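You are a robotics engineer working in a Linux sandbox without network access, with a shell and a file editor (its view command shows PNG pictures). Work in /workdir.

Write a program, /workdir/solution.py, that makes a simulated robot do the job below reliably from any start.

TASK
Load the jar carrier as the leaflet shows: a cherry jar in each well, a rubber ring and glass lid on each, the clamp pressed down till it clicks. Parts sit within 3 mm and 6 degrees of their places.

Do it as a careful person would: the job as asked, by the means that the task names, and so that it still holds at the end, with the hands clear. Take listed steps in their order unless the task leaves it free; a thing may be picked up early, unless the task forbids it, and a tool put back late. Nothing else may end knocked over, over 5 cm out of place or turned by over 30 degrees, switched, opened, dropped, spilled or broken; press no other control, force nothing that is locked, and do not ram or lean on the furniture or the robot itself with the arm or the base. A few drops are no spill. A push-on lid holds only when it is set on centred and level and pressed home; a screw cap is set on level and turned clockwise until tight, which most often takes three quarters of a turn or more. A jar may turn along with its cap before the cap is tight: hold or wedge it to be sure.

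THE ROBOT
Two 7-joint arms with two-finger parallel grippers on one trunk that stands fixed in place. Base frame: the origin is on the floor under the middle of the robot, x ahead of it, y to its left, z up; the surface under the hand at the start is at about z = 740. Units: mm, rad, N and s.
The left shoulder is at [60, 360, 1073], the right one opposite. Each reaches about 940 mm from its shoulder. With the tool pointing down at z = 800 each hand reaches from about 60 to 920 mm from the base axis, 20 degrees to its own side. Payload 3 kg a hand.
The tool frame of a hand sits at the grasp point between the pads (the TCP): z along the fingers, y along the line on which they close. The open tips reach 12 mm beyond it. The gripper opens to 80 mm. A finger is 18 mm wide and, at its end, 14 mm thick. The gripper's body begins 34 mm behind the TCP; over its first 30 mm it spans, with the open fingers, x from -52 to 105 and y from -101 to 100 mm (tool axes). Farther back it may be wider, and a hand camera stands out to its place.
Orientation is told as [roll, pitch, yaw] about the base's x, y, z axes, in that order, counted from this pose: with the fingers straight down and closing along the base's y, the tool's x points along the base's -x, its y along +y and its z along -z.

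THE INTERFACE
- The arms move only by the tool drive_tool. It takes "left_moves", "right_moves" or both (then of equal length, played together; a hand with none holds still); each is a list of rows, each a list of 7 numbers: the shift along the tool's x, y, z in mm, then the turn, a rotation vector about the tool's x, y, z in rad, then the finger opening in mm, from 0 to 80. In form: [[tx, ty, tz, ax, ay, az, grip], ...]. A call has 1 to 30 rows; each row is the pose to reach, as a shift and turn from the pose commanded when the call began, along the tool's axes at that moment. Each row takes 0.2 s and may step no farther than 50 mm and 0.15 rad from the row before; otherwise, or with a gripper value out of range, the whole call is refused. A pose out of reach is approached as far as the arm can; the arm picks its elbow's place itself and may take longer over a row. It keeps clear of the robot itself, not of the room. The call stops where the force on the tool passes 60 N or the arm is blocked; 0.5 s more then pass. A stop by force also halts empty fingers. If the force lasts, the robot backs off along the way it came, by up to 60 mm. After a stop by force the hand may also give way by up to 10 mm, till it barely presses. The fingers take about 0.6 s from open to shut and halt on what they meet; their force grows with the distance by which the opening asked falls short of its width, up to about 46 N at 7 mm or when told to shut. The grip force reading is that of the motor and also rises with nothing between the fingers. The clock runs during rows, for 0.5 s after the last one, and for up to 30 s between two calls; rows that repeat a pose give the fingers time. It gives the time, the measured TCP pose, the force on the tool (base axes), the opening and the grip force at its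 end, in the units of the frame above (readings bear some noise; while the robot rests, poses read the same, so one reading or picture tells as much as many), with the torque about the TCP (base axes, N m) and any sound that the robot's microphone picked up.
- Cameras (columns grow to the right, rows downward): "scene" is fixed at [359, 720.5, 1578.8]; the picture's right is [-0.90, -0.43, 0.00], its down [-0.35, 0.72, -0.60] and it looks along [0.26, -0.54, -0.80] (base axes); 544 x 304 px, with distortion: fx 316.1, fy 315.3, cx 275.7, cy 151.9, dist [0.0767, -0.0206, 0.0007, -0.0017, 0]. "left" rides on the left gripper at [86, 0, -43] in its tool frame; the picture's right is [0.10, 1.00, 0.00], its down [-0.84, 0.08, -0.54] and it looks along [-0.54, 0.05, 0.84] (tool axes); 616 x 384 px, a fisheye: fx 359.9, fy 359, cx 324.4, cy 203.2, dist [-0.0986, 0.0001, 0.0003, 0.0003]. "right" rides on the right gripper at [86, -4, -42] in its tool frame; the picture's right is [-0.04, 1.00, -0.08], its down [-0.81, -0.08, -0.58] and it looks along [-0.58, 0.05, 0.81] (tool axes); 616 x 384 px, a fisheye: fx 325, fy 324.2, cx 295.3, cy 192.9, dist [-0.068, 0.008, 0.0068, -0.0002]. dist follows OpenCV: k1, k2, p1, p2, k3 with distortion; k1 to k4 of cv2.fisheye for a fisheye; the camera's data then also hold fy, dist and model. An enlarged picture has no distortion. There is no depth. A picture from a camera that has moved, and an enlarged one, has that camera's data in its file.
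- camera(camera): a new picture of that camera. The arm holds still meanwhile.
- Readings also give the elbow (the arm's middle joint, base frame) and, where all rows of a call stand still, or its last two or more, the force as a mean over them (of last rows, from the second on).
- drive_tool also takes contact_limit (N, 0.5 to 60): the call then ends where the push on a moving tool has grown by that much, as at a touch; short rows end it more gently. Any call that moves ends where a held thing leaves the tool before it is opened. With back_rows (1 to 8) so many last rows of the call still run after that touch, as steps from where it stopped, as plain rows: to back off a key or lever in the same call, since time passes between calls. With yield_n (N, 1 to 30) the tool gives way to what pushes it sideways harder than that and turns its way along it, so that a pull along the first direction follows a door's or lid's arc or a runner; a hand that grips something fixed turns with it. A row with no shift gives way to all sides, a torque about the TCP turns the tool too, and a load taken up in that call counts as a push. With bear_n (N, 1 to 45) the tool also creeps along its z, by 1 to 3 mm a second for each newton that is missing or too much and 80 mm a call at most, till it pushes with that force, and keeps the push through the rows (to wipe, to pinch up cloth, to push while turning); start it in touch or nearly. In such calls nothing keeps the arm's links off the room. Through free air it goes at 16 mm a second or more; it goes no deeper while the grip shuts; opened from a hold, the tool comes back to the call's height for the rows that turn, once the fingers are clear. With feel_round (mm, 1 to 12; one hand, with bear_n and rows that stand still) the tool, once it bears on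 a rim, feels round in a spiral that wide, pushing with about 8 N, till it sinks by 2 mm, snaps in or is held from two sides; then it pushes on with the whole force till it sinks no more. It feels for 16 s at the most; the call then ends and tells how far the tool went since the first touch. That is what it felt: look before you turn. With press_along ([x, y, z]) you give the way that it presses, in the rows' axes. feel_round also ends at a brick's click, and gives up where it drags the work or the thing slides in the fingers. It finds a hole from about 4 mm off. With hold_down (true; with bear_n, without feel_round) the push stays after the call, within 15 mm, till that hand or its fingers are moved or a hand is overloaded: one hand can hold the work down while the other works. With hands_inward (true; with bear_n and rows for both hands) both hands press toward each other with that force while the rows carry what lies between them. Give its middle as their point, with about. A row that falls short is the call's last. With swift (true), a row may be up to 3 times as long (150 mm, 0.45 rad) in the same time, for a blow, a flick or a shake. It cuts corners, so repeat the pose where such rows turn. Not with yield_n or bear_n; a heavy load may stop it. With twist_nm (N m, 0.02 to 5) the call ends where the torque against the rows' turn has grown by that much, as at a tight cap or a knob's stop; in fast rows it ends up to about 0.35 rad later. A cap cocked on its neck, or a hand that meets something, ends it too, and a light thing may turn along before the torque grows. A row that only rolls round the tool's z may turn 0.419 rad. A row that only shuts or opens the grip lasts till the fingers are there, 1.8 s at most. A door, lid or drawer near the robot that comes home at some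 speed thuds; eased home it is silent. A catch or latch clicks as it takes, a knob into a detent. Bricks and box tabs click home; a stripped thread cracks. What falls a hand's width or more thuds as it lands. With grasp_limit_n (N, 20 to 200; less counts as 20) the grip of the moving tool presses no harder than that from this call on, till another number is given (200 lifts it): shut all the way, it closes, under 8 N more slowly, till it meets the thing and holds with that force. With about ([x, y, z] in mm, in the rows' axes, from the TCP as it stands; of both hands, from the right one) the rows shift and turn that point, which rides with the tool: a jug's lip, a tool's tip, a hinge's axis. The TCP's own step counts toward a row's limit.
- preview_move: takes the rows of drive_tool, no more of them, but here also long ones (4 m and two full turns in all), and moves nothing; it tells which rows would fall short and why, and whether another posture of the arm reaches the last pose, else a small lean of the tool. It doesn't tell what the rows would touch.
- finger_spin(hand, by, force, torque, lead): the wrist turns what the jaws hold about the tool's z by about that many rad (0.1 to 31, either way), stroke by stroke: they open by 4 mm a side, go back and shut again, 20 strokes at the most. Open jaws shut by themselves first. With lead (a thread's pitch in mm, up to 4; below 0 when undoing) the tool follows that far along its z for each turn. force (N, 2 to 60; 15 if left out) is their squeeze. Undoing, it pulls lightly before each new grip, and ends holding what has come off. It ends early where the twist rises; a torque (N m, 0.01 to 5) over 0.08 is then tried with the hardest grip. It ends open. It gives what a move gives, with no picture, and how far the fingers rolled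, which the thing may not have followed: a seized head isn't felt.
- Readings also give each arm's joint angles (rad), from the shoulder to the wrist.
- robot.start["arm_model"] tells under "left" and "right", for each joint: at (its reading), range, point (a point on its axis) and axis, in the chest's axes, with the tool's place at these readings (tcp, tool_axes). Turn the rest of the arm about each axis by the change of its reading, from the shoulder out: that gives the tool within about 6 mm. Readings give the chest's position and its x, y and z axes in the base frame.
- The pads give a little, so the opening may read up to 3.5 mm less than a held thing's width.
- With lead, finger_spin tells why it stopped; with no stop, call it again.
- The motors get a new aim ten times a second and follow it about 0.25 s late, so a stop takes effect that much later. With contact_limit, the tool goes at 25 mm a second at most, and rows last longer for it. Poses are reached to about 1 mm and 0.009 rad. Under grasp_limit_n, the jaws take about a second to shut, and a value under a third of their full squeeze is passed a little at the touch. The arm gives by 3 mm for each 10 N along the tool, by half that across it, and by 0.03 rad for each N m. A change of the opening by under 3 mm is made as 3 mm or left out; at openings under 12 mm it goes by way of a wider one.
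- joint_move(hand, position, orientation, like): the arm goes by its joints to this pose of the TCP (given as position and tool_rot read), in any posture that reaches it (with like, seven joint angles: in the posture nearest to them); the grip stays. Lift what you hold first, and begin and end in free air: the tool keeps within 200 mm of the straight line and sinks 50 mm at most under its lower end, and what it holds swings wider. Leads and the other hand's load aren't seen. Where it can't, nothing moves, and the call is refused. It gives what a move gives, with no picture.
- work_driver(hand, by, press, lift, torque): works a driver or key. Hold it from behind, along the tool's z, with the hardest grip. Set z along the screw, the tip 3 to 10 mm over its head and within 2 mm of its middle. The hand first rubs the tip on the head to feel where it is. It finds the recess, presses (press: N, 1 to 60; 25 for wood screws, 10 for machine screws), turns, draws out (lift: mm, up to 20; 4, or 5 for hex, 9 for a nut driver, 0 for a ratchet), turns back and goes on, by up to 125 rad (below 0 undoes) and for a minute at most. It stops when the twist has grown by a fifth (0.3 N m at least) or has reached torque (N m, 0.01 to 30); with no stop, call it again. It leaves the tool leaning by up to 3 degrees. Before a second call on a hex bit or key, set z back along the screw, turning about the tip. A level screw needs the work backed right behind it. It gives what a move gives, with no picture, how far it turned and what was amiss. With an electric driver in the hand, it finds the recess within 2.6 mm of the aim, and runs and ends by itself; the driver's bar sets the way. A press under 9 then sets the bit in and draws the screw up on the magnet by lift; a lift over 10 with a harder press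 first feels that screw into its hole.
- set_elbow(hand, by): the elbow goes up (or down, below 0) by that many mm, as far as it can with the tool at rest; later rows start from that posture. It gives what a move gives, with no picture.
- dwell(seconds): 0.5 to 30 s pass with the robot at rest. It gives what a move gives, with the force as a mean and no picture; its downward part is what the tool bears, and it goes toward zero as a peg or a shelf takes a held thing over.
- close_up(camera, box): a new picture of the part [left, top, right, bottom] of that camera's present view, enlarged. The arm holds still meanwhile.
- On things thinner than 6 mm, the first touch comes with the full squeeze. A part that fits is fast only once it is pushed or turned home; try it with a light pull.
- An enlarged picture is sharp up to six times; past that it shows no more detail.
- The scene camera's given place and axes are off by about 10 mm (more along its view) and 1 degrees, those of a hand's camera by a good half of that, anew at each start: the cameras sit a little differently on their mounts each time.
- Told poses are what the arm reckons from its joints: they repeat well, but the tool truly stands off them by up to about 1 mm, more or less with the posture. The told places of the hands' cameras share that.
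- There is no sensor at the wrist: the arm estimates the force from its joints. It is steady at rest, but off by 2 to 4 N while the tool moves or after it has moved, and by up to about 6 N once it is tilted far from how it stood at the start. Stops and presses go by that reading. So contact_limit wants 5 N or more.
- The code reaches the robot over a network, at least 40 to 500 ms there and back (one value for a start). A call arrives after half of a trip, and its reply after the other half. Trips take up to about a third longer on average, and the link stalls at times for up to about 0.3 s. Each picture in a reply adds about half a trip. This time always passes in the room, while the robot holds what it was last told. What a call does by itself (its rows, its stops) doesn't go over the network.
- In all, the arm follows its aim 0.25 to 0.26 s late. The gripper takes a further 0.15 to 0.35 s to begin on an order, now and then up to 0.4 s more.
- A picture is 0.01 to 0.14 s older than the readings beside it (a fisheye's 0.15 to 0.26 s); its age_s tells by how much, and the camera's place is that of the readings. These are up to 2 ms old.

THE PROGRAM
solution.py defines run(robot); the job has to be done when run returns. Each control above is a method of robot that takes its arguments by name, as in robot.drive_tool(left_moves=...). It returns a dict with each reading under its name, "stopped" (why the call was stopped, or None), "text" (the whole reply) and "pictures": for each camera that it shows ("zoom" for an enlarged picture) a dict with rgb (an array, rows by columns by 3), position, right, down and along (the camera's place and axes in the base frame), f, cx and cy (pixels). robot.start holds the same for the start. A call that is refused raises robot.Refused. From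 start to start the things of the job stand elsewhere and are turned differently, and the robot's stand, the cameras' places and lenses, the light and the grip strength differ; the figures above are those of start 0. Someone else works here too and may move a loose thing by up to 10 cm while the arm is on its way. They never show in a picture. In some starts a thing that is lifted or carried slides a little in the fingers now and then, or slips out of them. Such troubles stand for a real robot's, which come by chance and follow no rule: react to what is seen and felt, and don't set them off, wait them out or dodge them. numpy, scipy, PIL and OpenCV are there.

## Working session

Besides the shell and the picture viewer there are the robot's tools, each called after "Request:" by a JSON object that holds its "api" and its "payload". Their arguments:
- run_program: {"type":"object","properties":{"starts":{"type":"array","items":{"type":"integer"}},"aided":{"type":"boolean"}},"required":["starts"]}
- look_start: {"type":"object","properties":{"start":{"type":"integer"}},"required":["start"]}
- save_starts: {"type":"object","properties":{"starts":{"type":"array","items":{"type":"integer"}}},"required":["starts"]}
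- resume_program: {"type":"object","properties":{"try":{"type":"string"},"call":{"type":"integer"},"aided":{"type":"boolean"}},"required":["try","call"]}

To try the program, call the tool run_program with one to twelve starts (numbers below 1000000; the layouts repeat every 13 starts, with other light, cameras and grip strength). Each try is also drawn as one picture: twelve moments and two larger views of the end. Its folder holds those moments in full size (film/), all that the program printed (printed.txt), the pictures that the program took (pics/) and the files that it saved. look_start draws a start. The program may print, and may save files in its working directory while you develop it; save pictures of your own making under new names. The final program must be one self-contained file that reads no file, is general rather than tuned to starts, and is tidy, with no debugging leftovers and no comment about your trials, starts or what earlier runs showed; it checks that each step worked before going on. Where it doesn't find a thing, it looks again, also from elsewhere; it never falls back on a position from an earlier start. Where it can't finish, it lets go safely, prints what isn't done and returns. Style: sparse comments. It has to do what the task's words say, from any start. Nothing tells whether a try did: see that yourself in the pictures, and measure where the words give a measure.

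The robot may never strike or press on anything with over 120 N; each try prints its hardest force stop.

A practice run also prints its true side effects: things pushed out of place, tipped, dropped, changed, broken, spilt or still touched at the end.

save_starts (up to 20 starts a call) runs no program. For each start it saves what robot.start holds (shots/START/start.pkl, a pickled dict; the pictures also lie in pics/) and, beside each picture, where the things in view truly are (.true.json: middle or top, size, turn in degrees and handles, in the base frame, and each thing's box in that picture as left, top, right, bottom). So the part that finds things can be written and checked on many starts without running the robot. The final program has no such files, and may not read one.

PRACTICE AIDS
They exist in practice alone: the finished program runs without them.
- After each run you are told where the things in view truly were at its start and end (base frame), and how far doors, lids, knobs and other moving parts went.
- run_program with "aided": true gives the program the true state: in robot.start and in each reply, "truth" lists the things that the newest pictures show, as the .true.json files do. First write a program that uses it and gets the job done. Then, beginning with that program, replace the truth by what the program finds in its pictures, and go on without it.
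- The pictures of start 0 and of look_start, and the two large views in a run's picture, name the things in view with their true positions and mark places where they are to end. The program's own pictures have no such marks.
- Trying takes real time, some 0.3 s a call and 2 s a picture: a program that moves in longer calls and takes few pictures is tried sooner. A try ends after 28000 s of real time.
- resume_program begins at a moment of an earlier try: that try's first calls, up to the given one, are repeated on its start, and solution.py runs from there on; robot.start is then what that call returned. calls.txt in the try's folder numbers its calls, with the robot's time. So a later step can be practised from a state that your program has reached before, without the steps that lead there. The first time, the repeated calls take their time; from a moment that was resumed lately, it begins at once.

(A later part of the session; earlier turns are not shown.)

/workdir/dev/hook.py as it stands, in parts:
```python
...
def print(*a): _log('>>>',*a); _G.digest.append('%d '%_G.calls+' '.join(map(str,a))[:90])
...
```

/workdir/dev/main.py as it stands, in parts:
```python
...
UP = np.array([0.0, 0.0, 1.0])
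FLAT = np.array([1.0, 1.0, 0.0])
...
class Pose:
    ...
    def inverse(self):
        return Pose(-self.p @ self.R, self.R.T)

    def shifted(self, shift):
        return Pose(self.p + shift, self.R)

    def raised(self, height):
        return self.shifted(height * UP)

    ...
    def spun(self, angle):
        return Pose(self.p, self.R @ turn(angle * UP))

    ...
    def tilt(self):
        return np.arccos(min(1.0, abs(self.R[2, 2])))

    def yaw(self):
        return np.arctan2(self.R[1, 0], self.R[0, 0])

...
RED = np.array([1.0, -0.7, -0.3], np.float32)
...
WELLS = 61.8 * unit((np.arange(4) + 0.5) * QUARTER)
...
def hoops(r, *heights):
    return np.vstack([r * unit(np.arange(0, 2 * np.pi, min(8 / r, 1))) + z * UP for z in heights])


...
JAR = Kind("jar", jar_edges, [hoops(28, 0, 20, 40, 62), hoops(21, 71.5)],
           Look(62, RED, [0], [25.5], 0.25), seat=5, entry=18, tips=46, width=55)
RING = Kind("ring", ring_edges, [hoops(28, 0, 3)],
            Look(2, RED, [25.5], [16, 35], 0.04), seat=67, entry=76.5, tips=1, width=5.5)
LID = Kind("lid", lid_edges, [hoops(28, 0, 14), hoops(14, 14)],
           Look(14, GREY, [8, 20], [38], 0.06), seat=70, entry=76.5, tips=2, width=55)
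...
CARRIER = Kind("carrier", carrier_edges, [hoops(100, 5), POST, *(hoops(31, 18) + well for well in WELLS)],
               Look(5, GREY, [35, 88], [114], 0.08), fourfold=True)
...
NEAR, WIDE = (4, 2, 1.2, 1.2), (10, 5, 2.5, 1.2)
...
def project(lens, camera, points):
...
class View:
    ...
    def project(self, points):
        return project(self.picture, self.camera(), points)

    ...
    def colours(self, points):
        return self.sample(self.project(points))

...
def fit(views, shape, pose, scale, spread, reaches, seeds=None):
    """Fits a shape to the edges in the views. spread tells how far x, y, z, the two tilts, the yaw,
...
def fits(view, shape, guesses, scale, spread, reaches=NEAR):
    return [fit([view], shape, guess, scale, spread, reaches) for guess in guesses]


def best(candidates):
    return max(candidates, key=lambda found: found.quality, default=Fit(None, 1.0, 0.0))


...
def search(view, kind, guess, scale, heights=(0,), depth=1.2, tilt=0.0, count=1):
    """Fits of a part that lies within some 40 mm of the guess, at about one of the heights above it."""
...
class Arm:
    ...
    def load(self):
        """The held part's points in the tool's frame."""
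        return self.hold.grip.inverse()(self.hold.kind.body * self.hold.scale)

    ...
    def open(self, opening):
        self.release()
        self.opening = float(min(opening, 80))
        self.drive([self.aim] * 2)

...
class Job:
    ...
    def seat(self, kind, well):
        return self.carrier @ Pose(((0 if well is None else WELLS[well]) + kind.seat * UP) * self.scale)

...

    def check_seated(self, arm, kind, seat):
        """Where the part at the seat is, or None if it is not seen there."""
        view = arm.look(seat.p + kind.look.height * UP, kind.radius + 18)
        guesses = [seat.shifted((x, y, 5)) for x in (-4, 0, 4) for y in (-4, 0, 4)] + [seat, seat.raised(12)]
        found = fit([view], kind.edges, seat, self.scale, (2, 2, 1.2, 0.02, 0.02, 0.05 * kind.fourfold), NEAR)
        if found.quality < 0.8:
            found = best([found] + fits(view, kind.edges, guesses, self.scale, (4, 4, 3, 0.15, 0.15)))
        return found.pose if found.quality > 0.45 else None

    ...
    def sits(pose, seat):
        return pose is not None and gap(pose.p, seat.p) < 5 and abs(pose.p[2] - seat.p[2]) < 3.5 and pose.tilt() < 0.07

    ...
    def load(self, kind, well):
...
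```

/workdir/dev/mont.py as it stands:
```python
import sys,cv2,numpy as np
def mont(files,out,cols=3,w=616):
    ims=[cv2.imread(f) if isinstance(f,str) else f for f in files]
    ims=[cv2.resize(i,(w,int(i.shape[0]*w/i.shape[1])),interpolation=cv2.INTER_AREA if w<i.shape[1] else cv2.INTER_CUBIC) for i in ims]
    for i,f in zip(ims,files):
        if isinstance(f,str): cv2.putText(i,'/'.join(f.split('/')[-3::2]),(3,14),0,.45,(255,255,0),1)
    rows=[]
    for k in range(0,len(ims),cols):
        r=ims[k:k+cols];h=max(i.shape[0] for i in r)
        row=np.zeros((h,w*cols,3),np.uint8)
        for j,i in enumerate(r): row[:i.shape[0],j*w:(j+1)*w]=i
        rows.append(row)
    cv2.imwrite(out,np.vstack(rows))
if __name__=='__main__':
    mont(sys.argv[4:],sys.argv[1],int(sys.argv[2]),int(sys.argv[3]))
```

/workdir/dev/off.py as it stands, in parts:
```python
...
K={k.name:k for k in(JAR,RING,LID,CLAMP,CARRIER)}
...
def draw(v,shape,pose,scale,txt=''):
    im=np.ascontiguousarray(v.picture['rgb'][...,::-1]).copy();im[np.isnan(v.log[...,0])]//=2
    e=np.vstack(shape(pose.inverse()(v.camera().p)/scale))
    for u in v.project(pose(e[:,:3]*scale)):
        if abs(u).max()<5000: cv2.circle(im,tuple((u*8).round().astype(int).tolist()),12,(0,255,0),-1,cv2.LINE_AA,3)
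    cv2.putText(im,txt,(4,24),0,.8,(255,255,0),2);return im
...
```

View /workdir/pics/m3012.png

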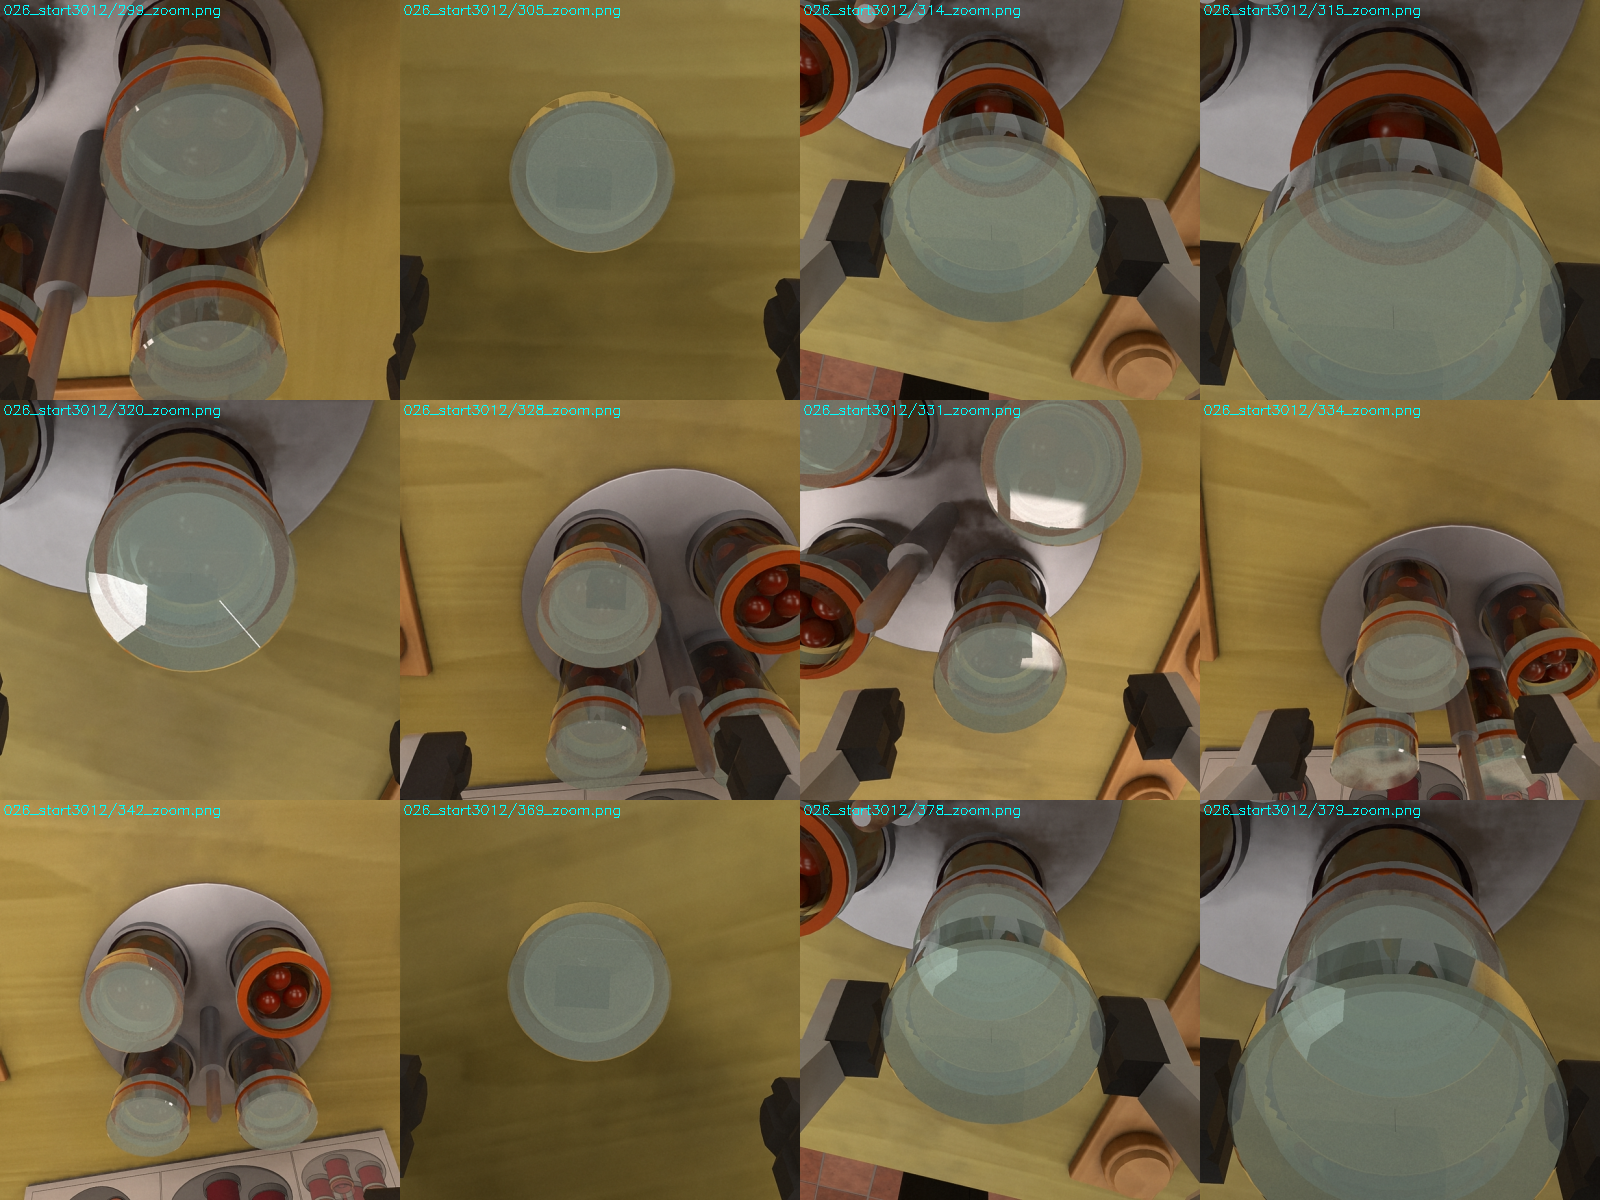

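```bash
cd /workdir; cat runs/026_start3012/pics/320_zoom.json; echo; cat runs/026_start3012/pics/000_left.json; echo; ls runs/026_start3012/pics | grep -v png | head; ls runs/026_start3012/film; ls dev
```

```text
{"position": [759.6, 199.0, 963.6], "right": [0.3355, -0.941, -0.0426], "down": [-0.902, -0.334, 0.2734], "along": [-0.2715, -0.0533, -0.961], "f": 865.5, "cx": 246.5, "cy": 141.6, "age_s": 0.194}
{"position": [454.9, 221.6, 1040.8], "right": [0.0002, 0.9982, 0.0593], "down": [0.8676, -0.0296, 0.4966], "along": [0.4974, 0.0514, -0.866], "f": 341.5, "cx": 313.3, "cy": 189.4, "fy": 340.7, "dist": [-0.1066, 0.0004, 0.0036, -0.0008], "model": "fisheye", "age_s": 0.233}
000_left.json
000_right.json
000_scene.json
005_right.json
007_right.json
010_right.json
012_right.json
017_left.json
020_left.json
022_left.json
00_0s.png
01_49s.png
02_97s.png
03_163s.png
04_233s.png
05_323s.png
06_453s.png
07_628s.png
08_840s.png
09_1067s.png
10_1258s.png
11_1461s.png
b.sh
base.py
collect.py
draw.py
ds.py
ed.py
f1.py
f2.py
f3.py
fix.pkl
hook.py
layouts.py
main.py
main_v1.py
main_v2.py
main_v3.py
mont.py
off.py
t_cal.py
t_cal2.py
t_car.py
t_cl.py
t_cov.py
t_det.py
t_end.py
t_fit.py
t_geo.py
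t_hold.py
t_lid.py
t_mos.py
t_reach.py
t_res.py
t_show.py
t_slide.py
t_sv.py
t_syn.py
t_z.py
t_z2.py
util.py
vis.py
```

Request:
{"api": "save_starts", "payload": {"starts": [3012,3008]}}

```text
shots/3012: start.pkl, pics/000_scene.true.json, pics/000_right.true.json, pics/000_left.true.json
shots/3008: start.pkl, pics/000_scene.true.json, pics/000_right.true.json, pics/000_left.true.json
```

```bash
cd /workdir; python - <<'E'
import json
for s in (3012,3008):
    T=json.load(open(f'shots/{s}/pics/000_scene.true.json'))
    T=T if isinstance(T,list) else T.get('things',T)
    for t in T: print(t['name'],t.get('centre'),t.get('size'),t.get('yaw'),t.get('foot_top_z'))
    print()
E
P=runs/026_start3012/pics; python dev/mont.py pics/m3012b.png 6 260 $P/0[4-8]?_zoom.png
```

```text
jar carrier [741.0, 218.0, 803.0] [202.0, 202.0, 124.0] -88.0 [741.0, 865.0]
cherry jar [502.0, 355.0, 777.0] [57.0, 57.0, 72.0] -80.0 [741.0, 813.0]
rubber ring [504.0, 248.0, 743.0] [57.0, 57.0, 3.0] 36.0 [741.0, 744.0]
glass lid [575.0, -96.0, 748.0] [57.0, 57.0, 14.0] -59.0 [741.0, 755.0]
cherry jar [460.0, 527.0, 777.0] [57.0, 57.0, 72.0] -77.0 [741.0, 813.0]
rubber ring [517.0, 165.0, 743.0] [57.0, 57.0, 3.0] -152.0 [741.0, 744.0]
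glass lid [544.0, -167.0, 748.0] [57.0, 57.0, 14.0] -168.0 [741.0, 755.0]
cherry jar [573.0, 440.0, 777.0] [57.0, 57.0, 72.0] -20.0 [741.0, 813.0]
rubber ring [849.0, -212.0, 743.0] [57.0, 57.0, 3.0] 18.0 [741.0, 744.0]
glass lid [683.0, -274.0, 748.0] [57.0, 57.0, 14.0] -86.0 [741.0, 755.0]
cherry jar [634.0, 601.0, 777.0] [57.0, 57.0, 72.0] -106.0 [741.0, 813.0]
rubber ring [859.0, 10.0, 743.0] [57.0, 57.0, 3.0] -174.0 [741.0, 744.0]
glass lid [687.0, -99.0, 748.0] [57.0, 57.0, 14.0] -96.0 [741.0, 755.0]
lid clamp [755.0, 476.0, 755.0] [135.0, 135.0, 28.0] -77.0 [741.0, 769.0]
ring stand [655.0, 3.0, 752.0] [68.0, 310.0, 22.0] -88.0 [741.0, 763.0]

jar carrier [582.0, 362.0, 810.0] [213.0, 213.0, 130.0] -99.0 [745.0, 875.0]
cherry jar [408.0, 399.0, 783.0] [60.0, 60.0, 76.0] -3.0 [745.0, 821.0]
rubber ring [347.0, 42.0, 746.0] [60.0, 60.0, 3.0] 42.0 [745.0, 748.0]
glass lid [391.0, 252.0, 752.0] [60.0, 60.0, 15.0] 117.0 [745.0, 760.0]
cherry jar [295.0, 561.0, 783.0] [60.0, 60.0, 76.0] 158.0 [745.0, 821.0]
rubber ring [480.0, -204.0, 746.0] [60.0, 60.0, 3.0] -49.0 [745.0, 748.0]
glass lid [462.0, -78.0, 752.0] [60.0, 60.0, 15.0] -90.0 [745.0, 760.0]
cherry jar [424.0, 510.0, 783.0] [60.0, 60.0, 76.0] -33.0 [745.0, 821.0]
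rubber ring [577.0, 24.0, 746.0] [60.0, 60.0, 3.0] 66.0 [745.0, 748.0]
glass lid [554.0, -101.0, 752.0] [60.0, 60.0, 15.0] -45.0 [745.0, 760.0]
cherry jar [363.0, 661.0, 783.0] [60.0, 60.0, 76.0] -67.0 [745.0, 821.0]
rubber ring [764.0, 124.0, 747.0] [60.0, 60.0, 3.0] 102.0 [745.0, 748.0]
glass lid [688.0, 23.0, 752.0] [60.0, 60.0, 15.0] 98.0 [745.0, 760.0]
lid clamp [534.0, 697.0, 760.0] [142.0, 142.0, 30.0] 89.0 [745.0, 775.0]
leaflet [849.0, 425.0, 880.0] [429.0, 197.0, 271.0] -81.0 [745.0, 1016.0]
ring stand [534.0, 166.0, 757.0] [75.0, 306.0, 24.0] -72.0 [745.0, 769.0]
```

View /workdir/pics/m3012b.png

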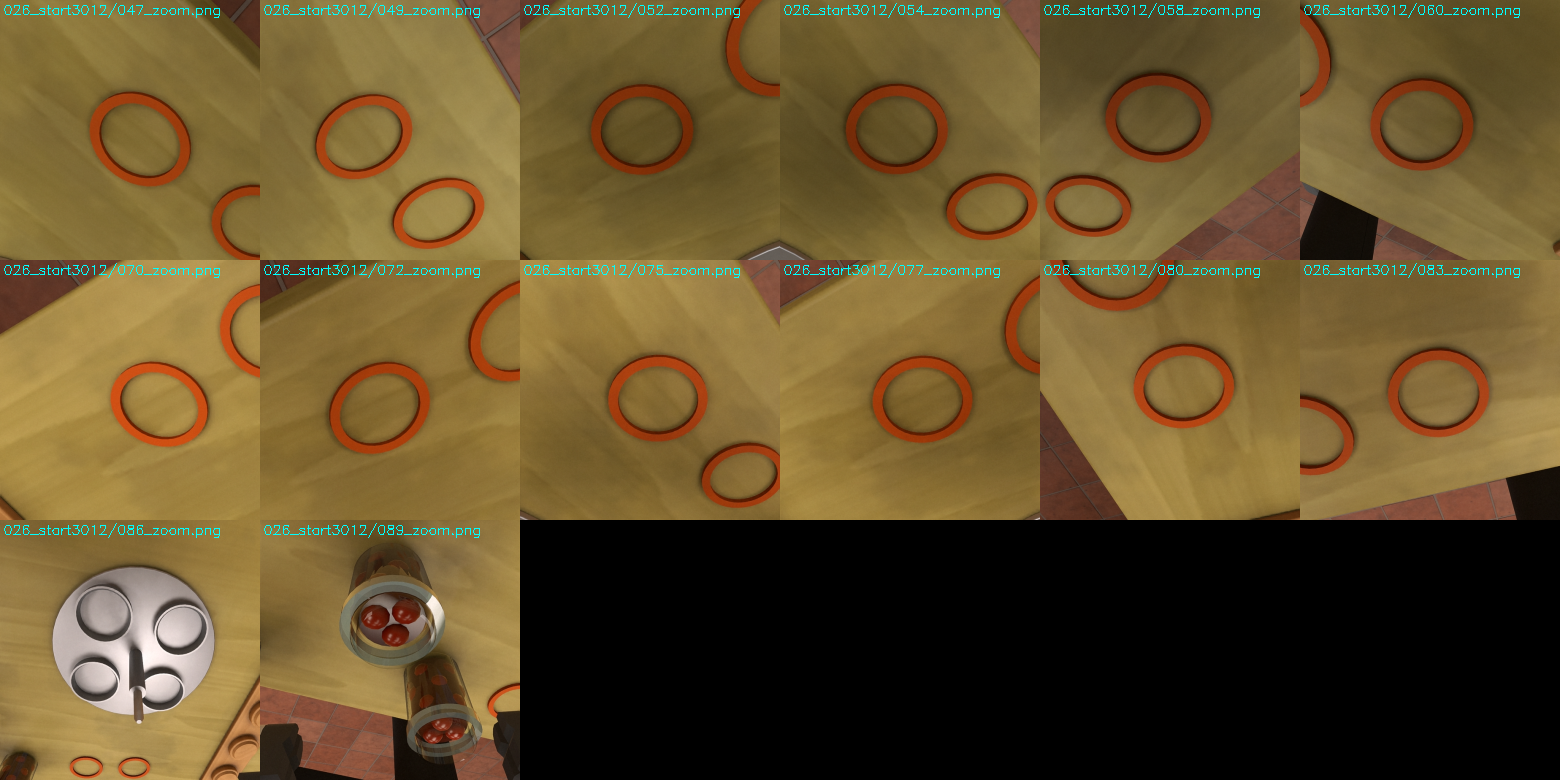

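```bash
cd /workdir/dev; cat > t_3012.py <<'E'
from off import *
import json
R='/workdir/runs/026_start3012/pics/'
S=pickle.load(open('/workdir/shots/3012/start.pkl','rb'))
class Rb: start=S
arms={s:Arm(Rb,s,(0,0),(0,0)) for s in('left','right')}
def V(n,side):
    p=json.load(open(R+'%03d_zoom.json'%n));p['rgb']=cv2.imread(R+'%03d_zoom.png'%n)[...,::-1];return View(arms[side],p)
table=741.
for side,ns,c in(('right',(47,49,52,54,58,60),(517,165)),('left',(70,72,75,77,80,83),(517,165))):
    vs=[V(n,side) for n in ns];seeds=[best(search(v,RING,Pose((*c,table)),1.0,(-12,0,12),depth=5)).pose for v in vs]
    f=fit(vs,ring_edges,Pose(seeds[0].p*FLAT+table*UP),1.0,(20,20,0,.05,.05,0,.05,4,4,8,.008,.008,.008),(12,2.5,1.2,.8),seeds)
    print(side,f.pose.p,f.scale,f.quality);scale=f.scale
for side in arms:
    f=best(search(V(86,side),CARRIER,Pose((741,218,table)),scale));print(side,f.pose.p,np.degrees(f.pose.yaw()),f.quality)
car=Pose((741,218,table)).spun(np.radians(2))
seats=[car@Pose((w+LID.seat*UP)*scale) for w in WELLS];print([s.p for s in seats])
if __name__=='__main__':
  ims=[]
  for side in arms:
    v=V(320,side);seat=min(seats,key=lambda s:np.linalg.norm(v.project(s.p+14*UP)-np.array(v.log.shape[1::-1])/2))
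    g=seat.raised((JAR.seat-LID.seat)*scale)
    f=fit([V(315,side)],ringed_jar_edges,g,scale,(3,3,1.2,0,0,0),NEAR);print(side,'seat',f.pose.p-g.p,f.quality);ims.append(draw(V(315,side),ringed_jar_edges,f.pose,scale))
    s2=f.pose@g.inverse()@seat
    f=fit([v],lid_edges,s2,scale,(2,2,1.2,.02,.02,0),NEAR);print('first',f.pose.p-s2.p,f.pose.tilt(),f.quality);ims.append(draw(v,lid_edges,f.pose,scale))
    guesses=[s2.shifted((x,y,5)) for x in(-4,0,4) for y in(-4,0,4)]+[s2,s2.raised(12)]
    F=fits(v,lid_edges,guesses,scale,(4,4,3,.15,.15))
    for f in F: print('   ',f.pose.p-s2.p,'%.3f %.2f'%(f.pose.tilt(),f.quality))
    ims.append(draw(v,lid_edges,best(F).pose,scale))
  mont(ims,'/workdir/pics/show.png',3,520)
E
python t_3012.py
```

```text
right [516.9 165.2 741. ] 1.0107553797973483 1.0
left [516.8 165.4 741. ] 1.0095077394300178 0.9055555555555556
left [741.4 218.3 741.3] 2.3065332001569057 0.7528571428571429
right [731.8 210.6 740. ] 1.9292315946222134 0.7885714285714286
[array([783.5, 263.6, 811.7]), array([695.4, 260.5, 811.7]), array([698.5, 172.4, 811.7]), array([786.6, 175.5, 811.7])]
left seat [0.7 0.9 0.1] 0.17757009345794392
first [ 2.2  1.8 -0.1] 0.007808079491461074 0.2658959537572254
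    [-3.4 -4.8  4.7] 0.092 0.12
    [-2.6  2.4  3.8] 0.086 0.12
    [-1.9  5.3  3. ] 0.123 0.22
    [ 2.9 -2.8  4. ] 0.098 0.15
    [2.6 1.6 3.4] 0.107 0.25
    [2.4 4.1 0.8] 0.102 0.46
    [ 4.2 -2.8  4.8] 0.062 0.20
    [4.1 2.3 3.1] 0.065 0.32
    [6.4 7.1 3.9] 0.048 0.78
    [ 2.2  1.9 -0.2] 0.093 0.37
    [3.  2.6 9.9] 0.012 0.21
right seat [-0.4 -0.6  0.3] 0.8113207547169812
first [-0.   0.6  0.1] 0.009052455567554303 0.7965116279069767
    [-3.1 -3.9  1.8] 0.087 0.34
    [-1.7  0.5 -1. ] 0.134 0.59
    [-0.9  3.6  4. ] 0.117 0.30
    [1.2 0.3 3. ] 0.201 0.52
    [-0.1  0.4 -0.3] 0.151 0.87
    [-0.1  0.4 -0.3] 0.155 0.85
    [-0.2  0.6 -0.2] 0.148 0.86
    [-0.2  0.5 -0. ] 0.214 0.77
    [-0.2  0.4 -0.1] 0.216 0.79
    [-0.2  0.3 -0.5] 0.160 0.85
    [1.  1.6 6.6] 0.049 0.43
```

View /workdir/pics/show.png

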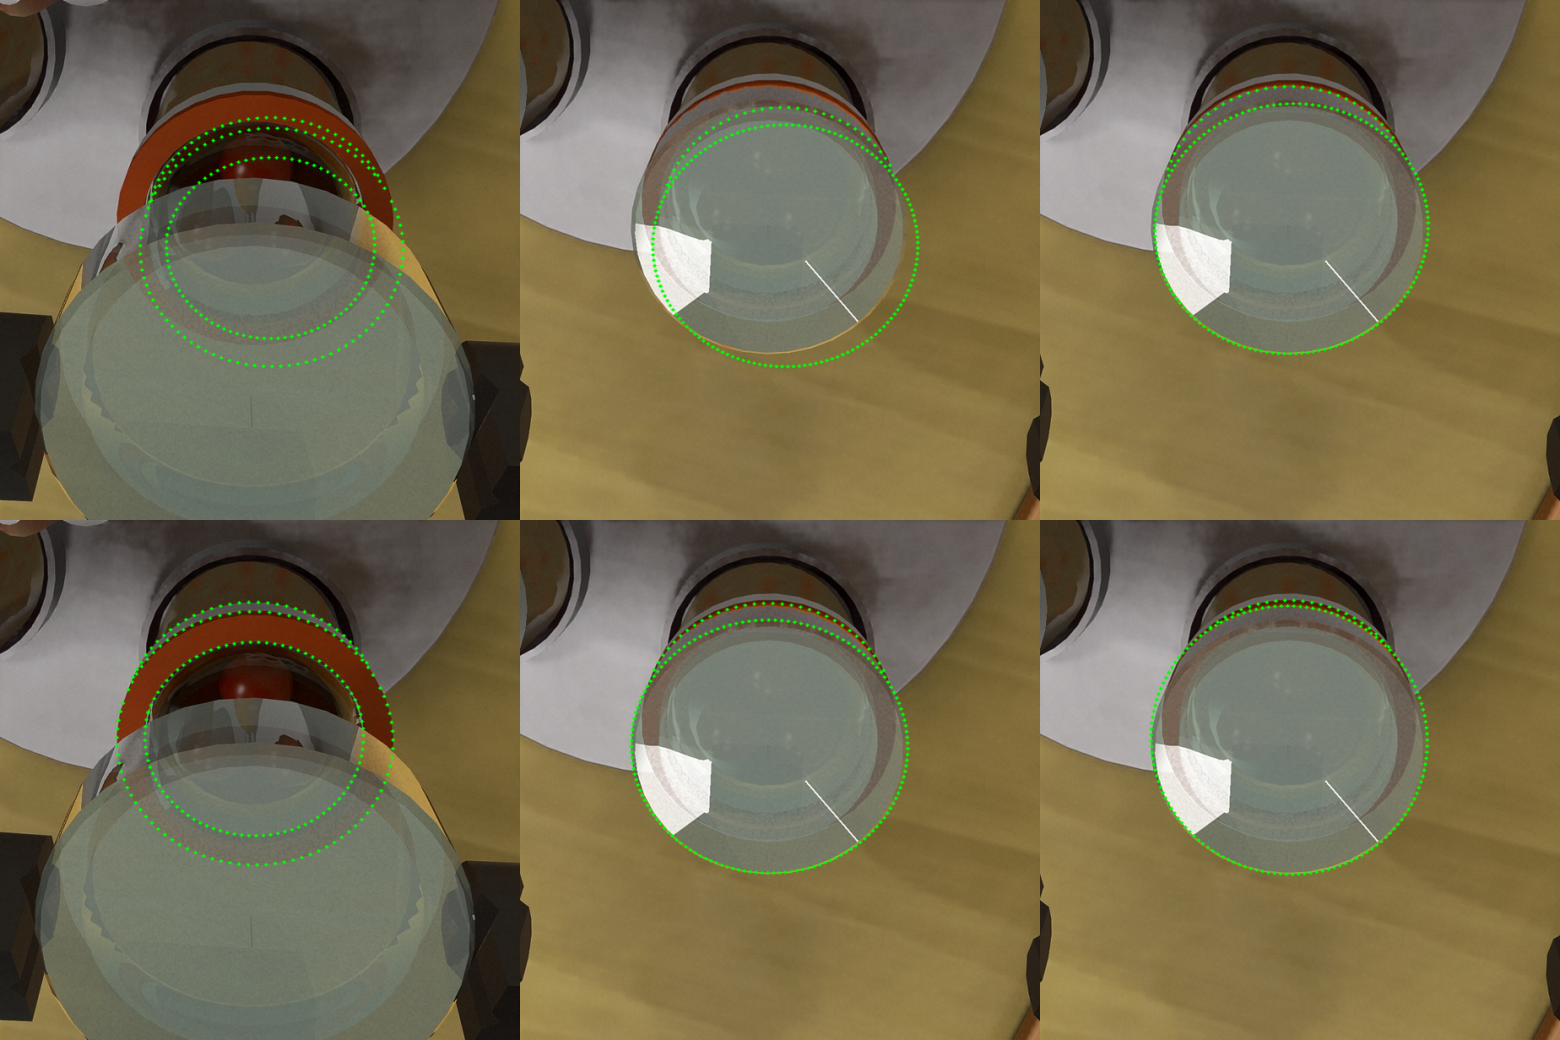

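```bash
cd /workdir/dev; ls ../runs/*/fits.pkl | wc -l; nproc; cat > t_seated.py <<'E'
from off import *
from multiprocessing import Pool
def work(run):
    out=[];seen=set()
    try:
      for f in load(run,lambda f:f['where']=='check_seated'):
        if f['call'] in seen: continue
        seen.add(f['call']);k=K[f['name']];v=f['v'];seat=Pose(*f['guess']);s=f['scale']
        a=fit([v],k.edges,seat,s,(2,2,1.2,.02,.02,.05*k.fourfold),NEAR)
        g=[seat.shifted((x,y,5)) for x in(-4,0,4) for y in(-4,0,4)]+[seat,seat.raised(12)]
        b=best(fits(v,k.edges,g,s,(4,4,3,.15,.15)))
        nxt={JAR:RING,RING:LID}.get(k)
        c=fit([v],nxt.edges,seat.raised((nxt.seat-k.seat)*s),s,(2,2,1.2,.02,.02),NEAR) if nxt else a
        out.append((run,f['call'],k.name,a.quality,Job.sits(a.pose,seat),b.quality,Job.sits(b.pose,seat),b.pose.tilt(),b.pose.p-seat.p,c.quality,nxt and Job.sits(c.pose,seat.raised((nxt.seat-k.seat)*s))))
    except Exception as e: print(run,repr(e))
    return out
if __name__=='__main__':
    runs=[p.split('/')[-2] for p in sorted(glob.glob('/workdir/runs/*/fits.pkl'))]
    O=sum(Pool(4).map(work,runs),[]);pickle.dump(O,open('seated.pkl','wb'))
    for n in('jar','ring','lid','clamp'):
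        o=[x for x in O if x[2]==n];q=np.array([x[3] for x in o]);print(n,len(o),'q pct',np.percentile(q,[0,2,10,50])*100,'next-kind q',np.percentile([x[9] for x in o],[50,90,98,100])*100)
        for x in sorted(o,key=lambda x:x[3])[:22 if n in('ring','lid') else 6]: print('   ',x[0],x[1],'%.2f %s | %.2f %s tilt %.2f'%x[3:8],x[8])
E
timeout 560 python t_seated.py
```

```text
62
2
jar 218 q pct [87.2 89.7 93.2 96.3] next-kind q [20.3 28.5 32.8 37.2]
    025_start9 114 0.87 True | 0.87 True tilt 0.01 [-0.5  0.4  1. ]
    019_start109 80 0.88 True | 0.89 True tilt 0.00 [0.1 0.6 0.4]
    016_start22 81 0.89 True | 0.90 True tilt 0.01 [ 0.9 -0.4  0.4]
    023_start123 95 0.89 True | 0.90 True tilt 0.00 [ 0.9 -0.2  0.3]
    016_start1 129 0.90 True | 0.90 True tilt 0.00 [ 1.  -0.4  0. ]
    019_start106 111 0.90 True | 0.91 True tilt 0.00 [ 0.9 -0.1  0.3]
ring 241 q pct [32.2 37.1 52.2 96.1] next-kind q [38.4 48.3 53.4 59.3]
    012_start12 174 0.32 True | 0.96 False tilt 0.17 [ 1.2 -1.7  4.6]
    016_start7 182 0.35 True | 0.96 False tilt 0.20 [-0.  -1.5  5.5]
    019_start102 147 0.35 True | 0.96 False tilt 0.20 [ 0.9 -2.2  5.5]
    019_start106 237 0.35 True | 0.96 False tilt 0.22 [0.7 3.  5.9]
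    019_start104 224 0.37 True | 0.98 False tilt 0.21 [-0.6 -2.6  5.1]
    016_start24 291 0.37 True | 0.99 False tilt 0.22 [ 1.4 -2.   5.6]
    024_start10 291 0.38 True | 0.96 False tilt 0.22 [-0.  -3.2  5.6]
    023_start120 177 0.38 True | 0.98 False tilt 0.17 [-0.1 -0.8  5. ]
    025_start9 231 0.39 True | 0.94 False tilt 0.22 [-1.6  2.6  5.6]
    023_start114 185 0.42 True | 0.93 False tilt 0.21 [-2.5 -0.   5.5]
    016_start6 142 0.44 True | 0.98 False tilt 0.18 [-0.   1.   6.4]
    012_start10 198 0.46 True | 1.00 False tilt 0.22 [-2.4  0.7  5.3]
    023_start112 254 0.46 True | 1.00 False tilt 0.20 [-2.1 -0.7  5. ]
    012_start10 294 0.48 True | 0.80 False tilt 0.18 [ 1.5 -1.6  5.6]
    023_start116 145 0.48 True | 0.99 False tilt 0.21 [1.3 0.8 5.2]
    016_start28 167 0.49 True | 0.98 False tilt 0.17 [ 1.5 -0.2  4.3]
    016_start5 175 0.49 True | 1.00 False tilt 0.21 [-1.  -1.5  5.7]
    017_start3 253 0.49 True | 0.99 False tilt 0.15 [-0.3  1.5  4.3]
    023_start121 224 0.49 True | 1.00 False tilt 0.21 [-1.7 -0.1  5.6]
    016_start28 161 0.50 True | 1.00 False tilt 0.18 [0.9 0.  4.5]
    023_start120 221 0.51 True | 0.98 False tilt 0.15 [0.7 0.9 5.2]
    016_start25 160 0.51 True | 0.99 False tilt 0.21 [1.5 0.3 5.2]
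lid 196 q pct [69.4 75.  82.3 90.3] next-kind q [90.3 95.4 97.1 97.7]
    023_start114 252 0.69 True | 0.86 False tilt 0.12 [1.6 1.6 1.5]
    023_start113 278 0.70 True | 0.77 False tilt 0.07 [1.2 2.2 0.2]
    016_start7 284 0.74 True | 0.89 True tilt 0.07 [ 0.  -0.4  1. ]
    019_start104 316 0.75 True | 0.89 False tilt 0.11 [ 1.   0.  -0.4]
    016_start28 312 0.75 True | 0.79 True tilt 0.04 [ 0.8 -0.5  0.1]
    019_start104 354 0.77 True | 0.84 True tilt 0.05 [ 1.2 -0.2  0.3]
    019_start102 351 0.78 True | 0.84 True tilt 0.04 [ 1.4  0.2 -1.4]
    023_start114 279 0.80 True | 0.90 False tilt 0.15 [ 0.4  0.8 -0.2]
    016_start6 250 0.80 True | 0.82 True tilt 0.01 [-0.2  1.3  0.4]
    019_start109 275 0.80 True | 0.83 True tilt 0.01 [ 0.7  0.2 -0.7]
    024_start10 316 0.80 True | 0.83 True tilt 0.00 [0.9 1.2 0.5]
    023_start124 327 0.80 True | 0.82 True tilt 0.01 [ 1.1  0.3 -0.4]
    023_start124 381 0.80 True | 0.80 True tilt 0.00 [ 0.1 -0.2 -0.5]
    016_start6 218 0.81 True | 0.82 True tilt 0.01 [-0.8  0.1 -0.1]
    017_start2 333 0.81 True | 0.83 True tilt 0.01 [ 0.  -0.7 -0.6]
    025_start10 258 0.81 True | 0.82 True tilt 0.01 [-1.3  0.9  0.6]
    017_start3 401 0.82 True | 0.85 True tilt 0.01 [-1.4 -0.7  0.7]
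    025_start9 418 0.82 True | 0.83 True tilt 0.01 [ 2.2  0.4 -0.5]
    019_start110 292 0.82 True | 0.90 True tilt 0.01 [-1.   0.3  0.7]
    019_start100 260 0.82 True | 0.82 True tilt 0.00 [ 0.1 -1.1 -0.8]
    019_start104 335 0.82 True | 0.82 True tilt 0.01 [ 0.8  0.6 -0.9]
    020_start4 598 0.82 True | 0.86 True tilt 0.01 [-0.1 -0.4 -0.9]
clamp 47 q pct [63.8 69.2 76.  81.4] next-kind q [81.4 86.7 89.1 90.8]
    024_start9 372 0.64 True | 0.64 True tilt 0.00 [-0.3 -0.2  1.2]
    019_start100 336 0.70 True | 0.72 True tilt 0.00 [0.6 0.  0.8]
    019_start102 378 0.75 True | 0.76 True tilt 0.00 [ 0.4 -0.   0.8]
    024_start10 414 0.75 True | 0.75 True tilt 0.00 [ 1.8 -1.4  0.7]
    016_start10 300 0.76 True | 0.76 True tilt 0.00 [ 4.1 -1.9  0.4]
    023_start113 341 0.76 True | 0.77 True tilt 0.00 [ 0.2 -0.   0.7]
```

```bash
cd /workdir/dev; cat > t_red.py <<'E'
from off import *
from multiprocessing import Pool
TOP=np.vstack([hoops(r,14) for r in(8,16,24)])
def red(v,pose,s): return np.nanmean(v.colours(pose(TOP*s)[None])@RED)
def work(run):
    out=[];seen=set()
    for f in load(run,lambda f:f['where'] in('check_seated','inspect') and f['name'] in('ring','lid','jar')):
        if f['call'] in seen: continue
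        seen.add(f['call']);k=K[f['name']];v=f['v'];seat=Pose(*f['guess']);s=f['scale']
        if f['where']=='inspect':
            if k is LID and f['q']>.6: out.append(('table',run,f['call'],red(v,Pose(*f['result']),s),f['q'],0))
        elif k is LID: out.append(('lidded',run,f['call'],red(v,seat,s),f['q'],0))
        else:
            n=LID if k is RING else RING
            seat=seat.raised((n.seat-k.seat)*s)
            g=[seat.shifted((x,y,5)) for x in(-4,0,4) for y in(-4,0,4)]+[seat,seat.raised(12)]
            b=best(fits(v,n.edges,g,s,(4,4,3,.15,.15)))
            out.append(('no '+n.name,run,f['call'],red(v,b.pose,s),b.quality,Job.sits(b.pose,seat)))
            if n is LID:
                b=best(fits(v,n.edges,[seat.raised(h) for h in(-8,-16,-24)],s,(10,10,4,.15,.15),WIDE))
                out.append(('no lid low',run,f['call'],red(v,b.pose,s),b.quality,Job.sits(b.pose,seat)))
    return out
if __name__=='__main__':
    runs=[p.split('/')[-2] for p in sorted(glob.glob('/workdir/runs/*/fits.pkl'))]
    O=sum(Pool(2).map(work,runs),[])
    for n in sorted({x[0] for x in O}):
        o=[x for x in O if x[0]==n];print(n,len(o),'red',np.nanpercentile([x[3] for x in o],[0,2,50,98,100])*100,'q',np.percentile([x[4] for x in o],[0,50,90,98,100])*100,'sits&q>.6',sum(x[5] and x[4]>.6 for x in o))
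    O=pickle.load(open('seated.pkl','rb'))
    for x in sorted([x for x in O if x[2]=='ring' and .6<x[3]<.88],key=lambda x:x[3]): print('   ',x[0],x[1],'%.2f %s | %.2f %s tilt %.2f'%x[3:8],x[8])
E
timeout 570 python t_red.py
```

```text
lidded 196 red [-11.   -7.3   2.9  10.9  13.3] q [69.4 90.3 95.4 97.1 97.7] sits&q>.6 0
no lid 241 red [22.7 34.  55.4 75.7 83.7] q [30.1 43.2 53.7 60.2 65.3] sits&q>.6 1
no lid low 241 red [43.6 49.2 71.5 95.3 98.9] q [42.4 62.7 86.9 89.5 95.9] sits&q>.6 0
no ring 218 red [10.2 16.3 31.1 51.1 54.1] q [21.7 33.9 37.8 40.4 42.8] sits&q>.6 0
table 250 red [-10.4  -9.7   2.6  12.5  84.8] q [60.2 97.1 98.9 98.9 99.4] sits&q>.6 0
    017_start3 230 0.62 True | 0.98 False tilt 0.18 [-0.7 -0.6  4.6]
    025_start10 205 0.88 True | 0.89 True tilt 0.01 [1.3 0.6 0.1]
```

```bash
cd /workdir; ls runs/026_start3008/pics | grep png | sed 's/.png//;s/_zoom//;s/_right/R/;s/_left/L/' | tr '\n' ' '; tail -1 runs/026_start3008/calls.txt
```

```text
000L 000R 000_scene 004R 006R 009R 011R 017L 019L 022L 024L 048 050 053 055 058 060 070 073 075 078 080 084 087 090 098 099 105 108 115 116 122 126 133 134 139 143 150 151 156 160 168 175 179 186 194 197 212 217R 219R 222R 224R 228L 230L 232L 235L 238 251 257R 259R 261R 264R 269L 271L 273L 275L 278 286 293 300 303 329 334R 336R 339R 341R 345L 347L 349L 351L 356 363 370 373 381 382 387 390 398 399 404 407 415 416 421 425 432 433 439 441 444 452 453 463 414 980.0 s joint_move
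```

```bash
cd /workdir; P=runs/026_start3008/pics; python dev/mont.py pics/m3008.png 5 320 $P/160_zoom.png $P/168_zoom.png $P/175_zoom.png $P/179_zoom.png $P/186_zoom.png $P/194_zoom.png $P/197_zoom.png $P/212_zoom.png $P/238_zoom.png $P/251_zoom.png $P/278_zoom.png $P/286_zoom.png $P/293_zoom.png $P/300_zoom.png $P/303_zoom.png $P/329_zoom.png $P/356_zoom.png $P/363_zoom.png $P/370_zoom.png $P/345_left.png; sed -n 262,300p runs/026_start3008/calls.txt | awk '{printf "%s:%s:%s ", $1,$2,$4}'
```

```text
262:611.7:drive_tool 263:614.4:drive_tool 264:616.1:drive_tool 265:620.1:drive_tool 266:623.8:drive_tool 267:627.3:drive_tool 268:630.6:drive_tool 269:633.8:drive_tool 270:635.1:set_elbow 271:638.7:drive_tool 272:641.5:drive_tool 273:645.9:drive_tool 274:647.3:set_elbow 275:650.6:drive_tool 276:655.7:drive_tool 277:657.2:drive_tool 278:658.8:drive_tool 279:664.9:drive_tool 280:667.4:joint_move 281:670.3:joint_move 282:674.1:drive_tool 283:674.5:close_up 284:677.9:drive_tool 285:680.7:joint_move 286:683.5:joint_move 287:685.8:drive_tool 288:686.3:camera 289:689.8:drive_tool 290:690.1:camera 291:694.8:drive_tool 292:695.1:camera 293:698.6:drive_tool 294:698.9:camera 295:701.3:joint_move 296:704.5:joint_move 297:707.8:drive_tool 298:708.2:camera 299:712.4:drive_tool 300:712.8:camera 
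```

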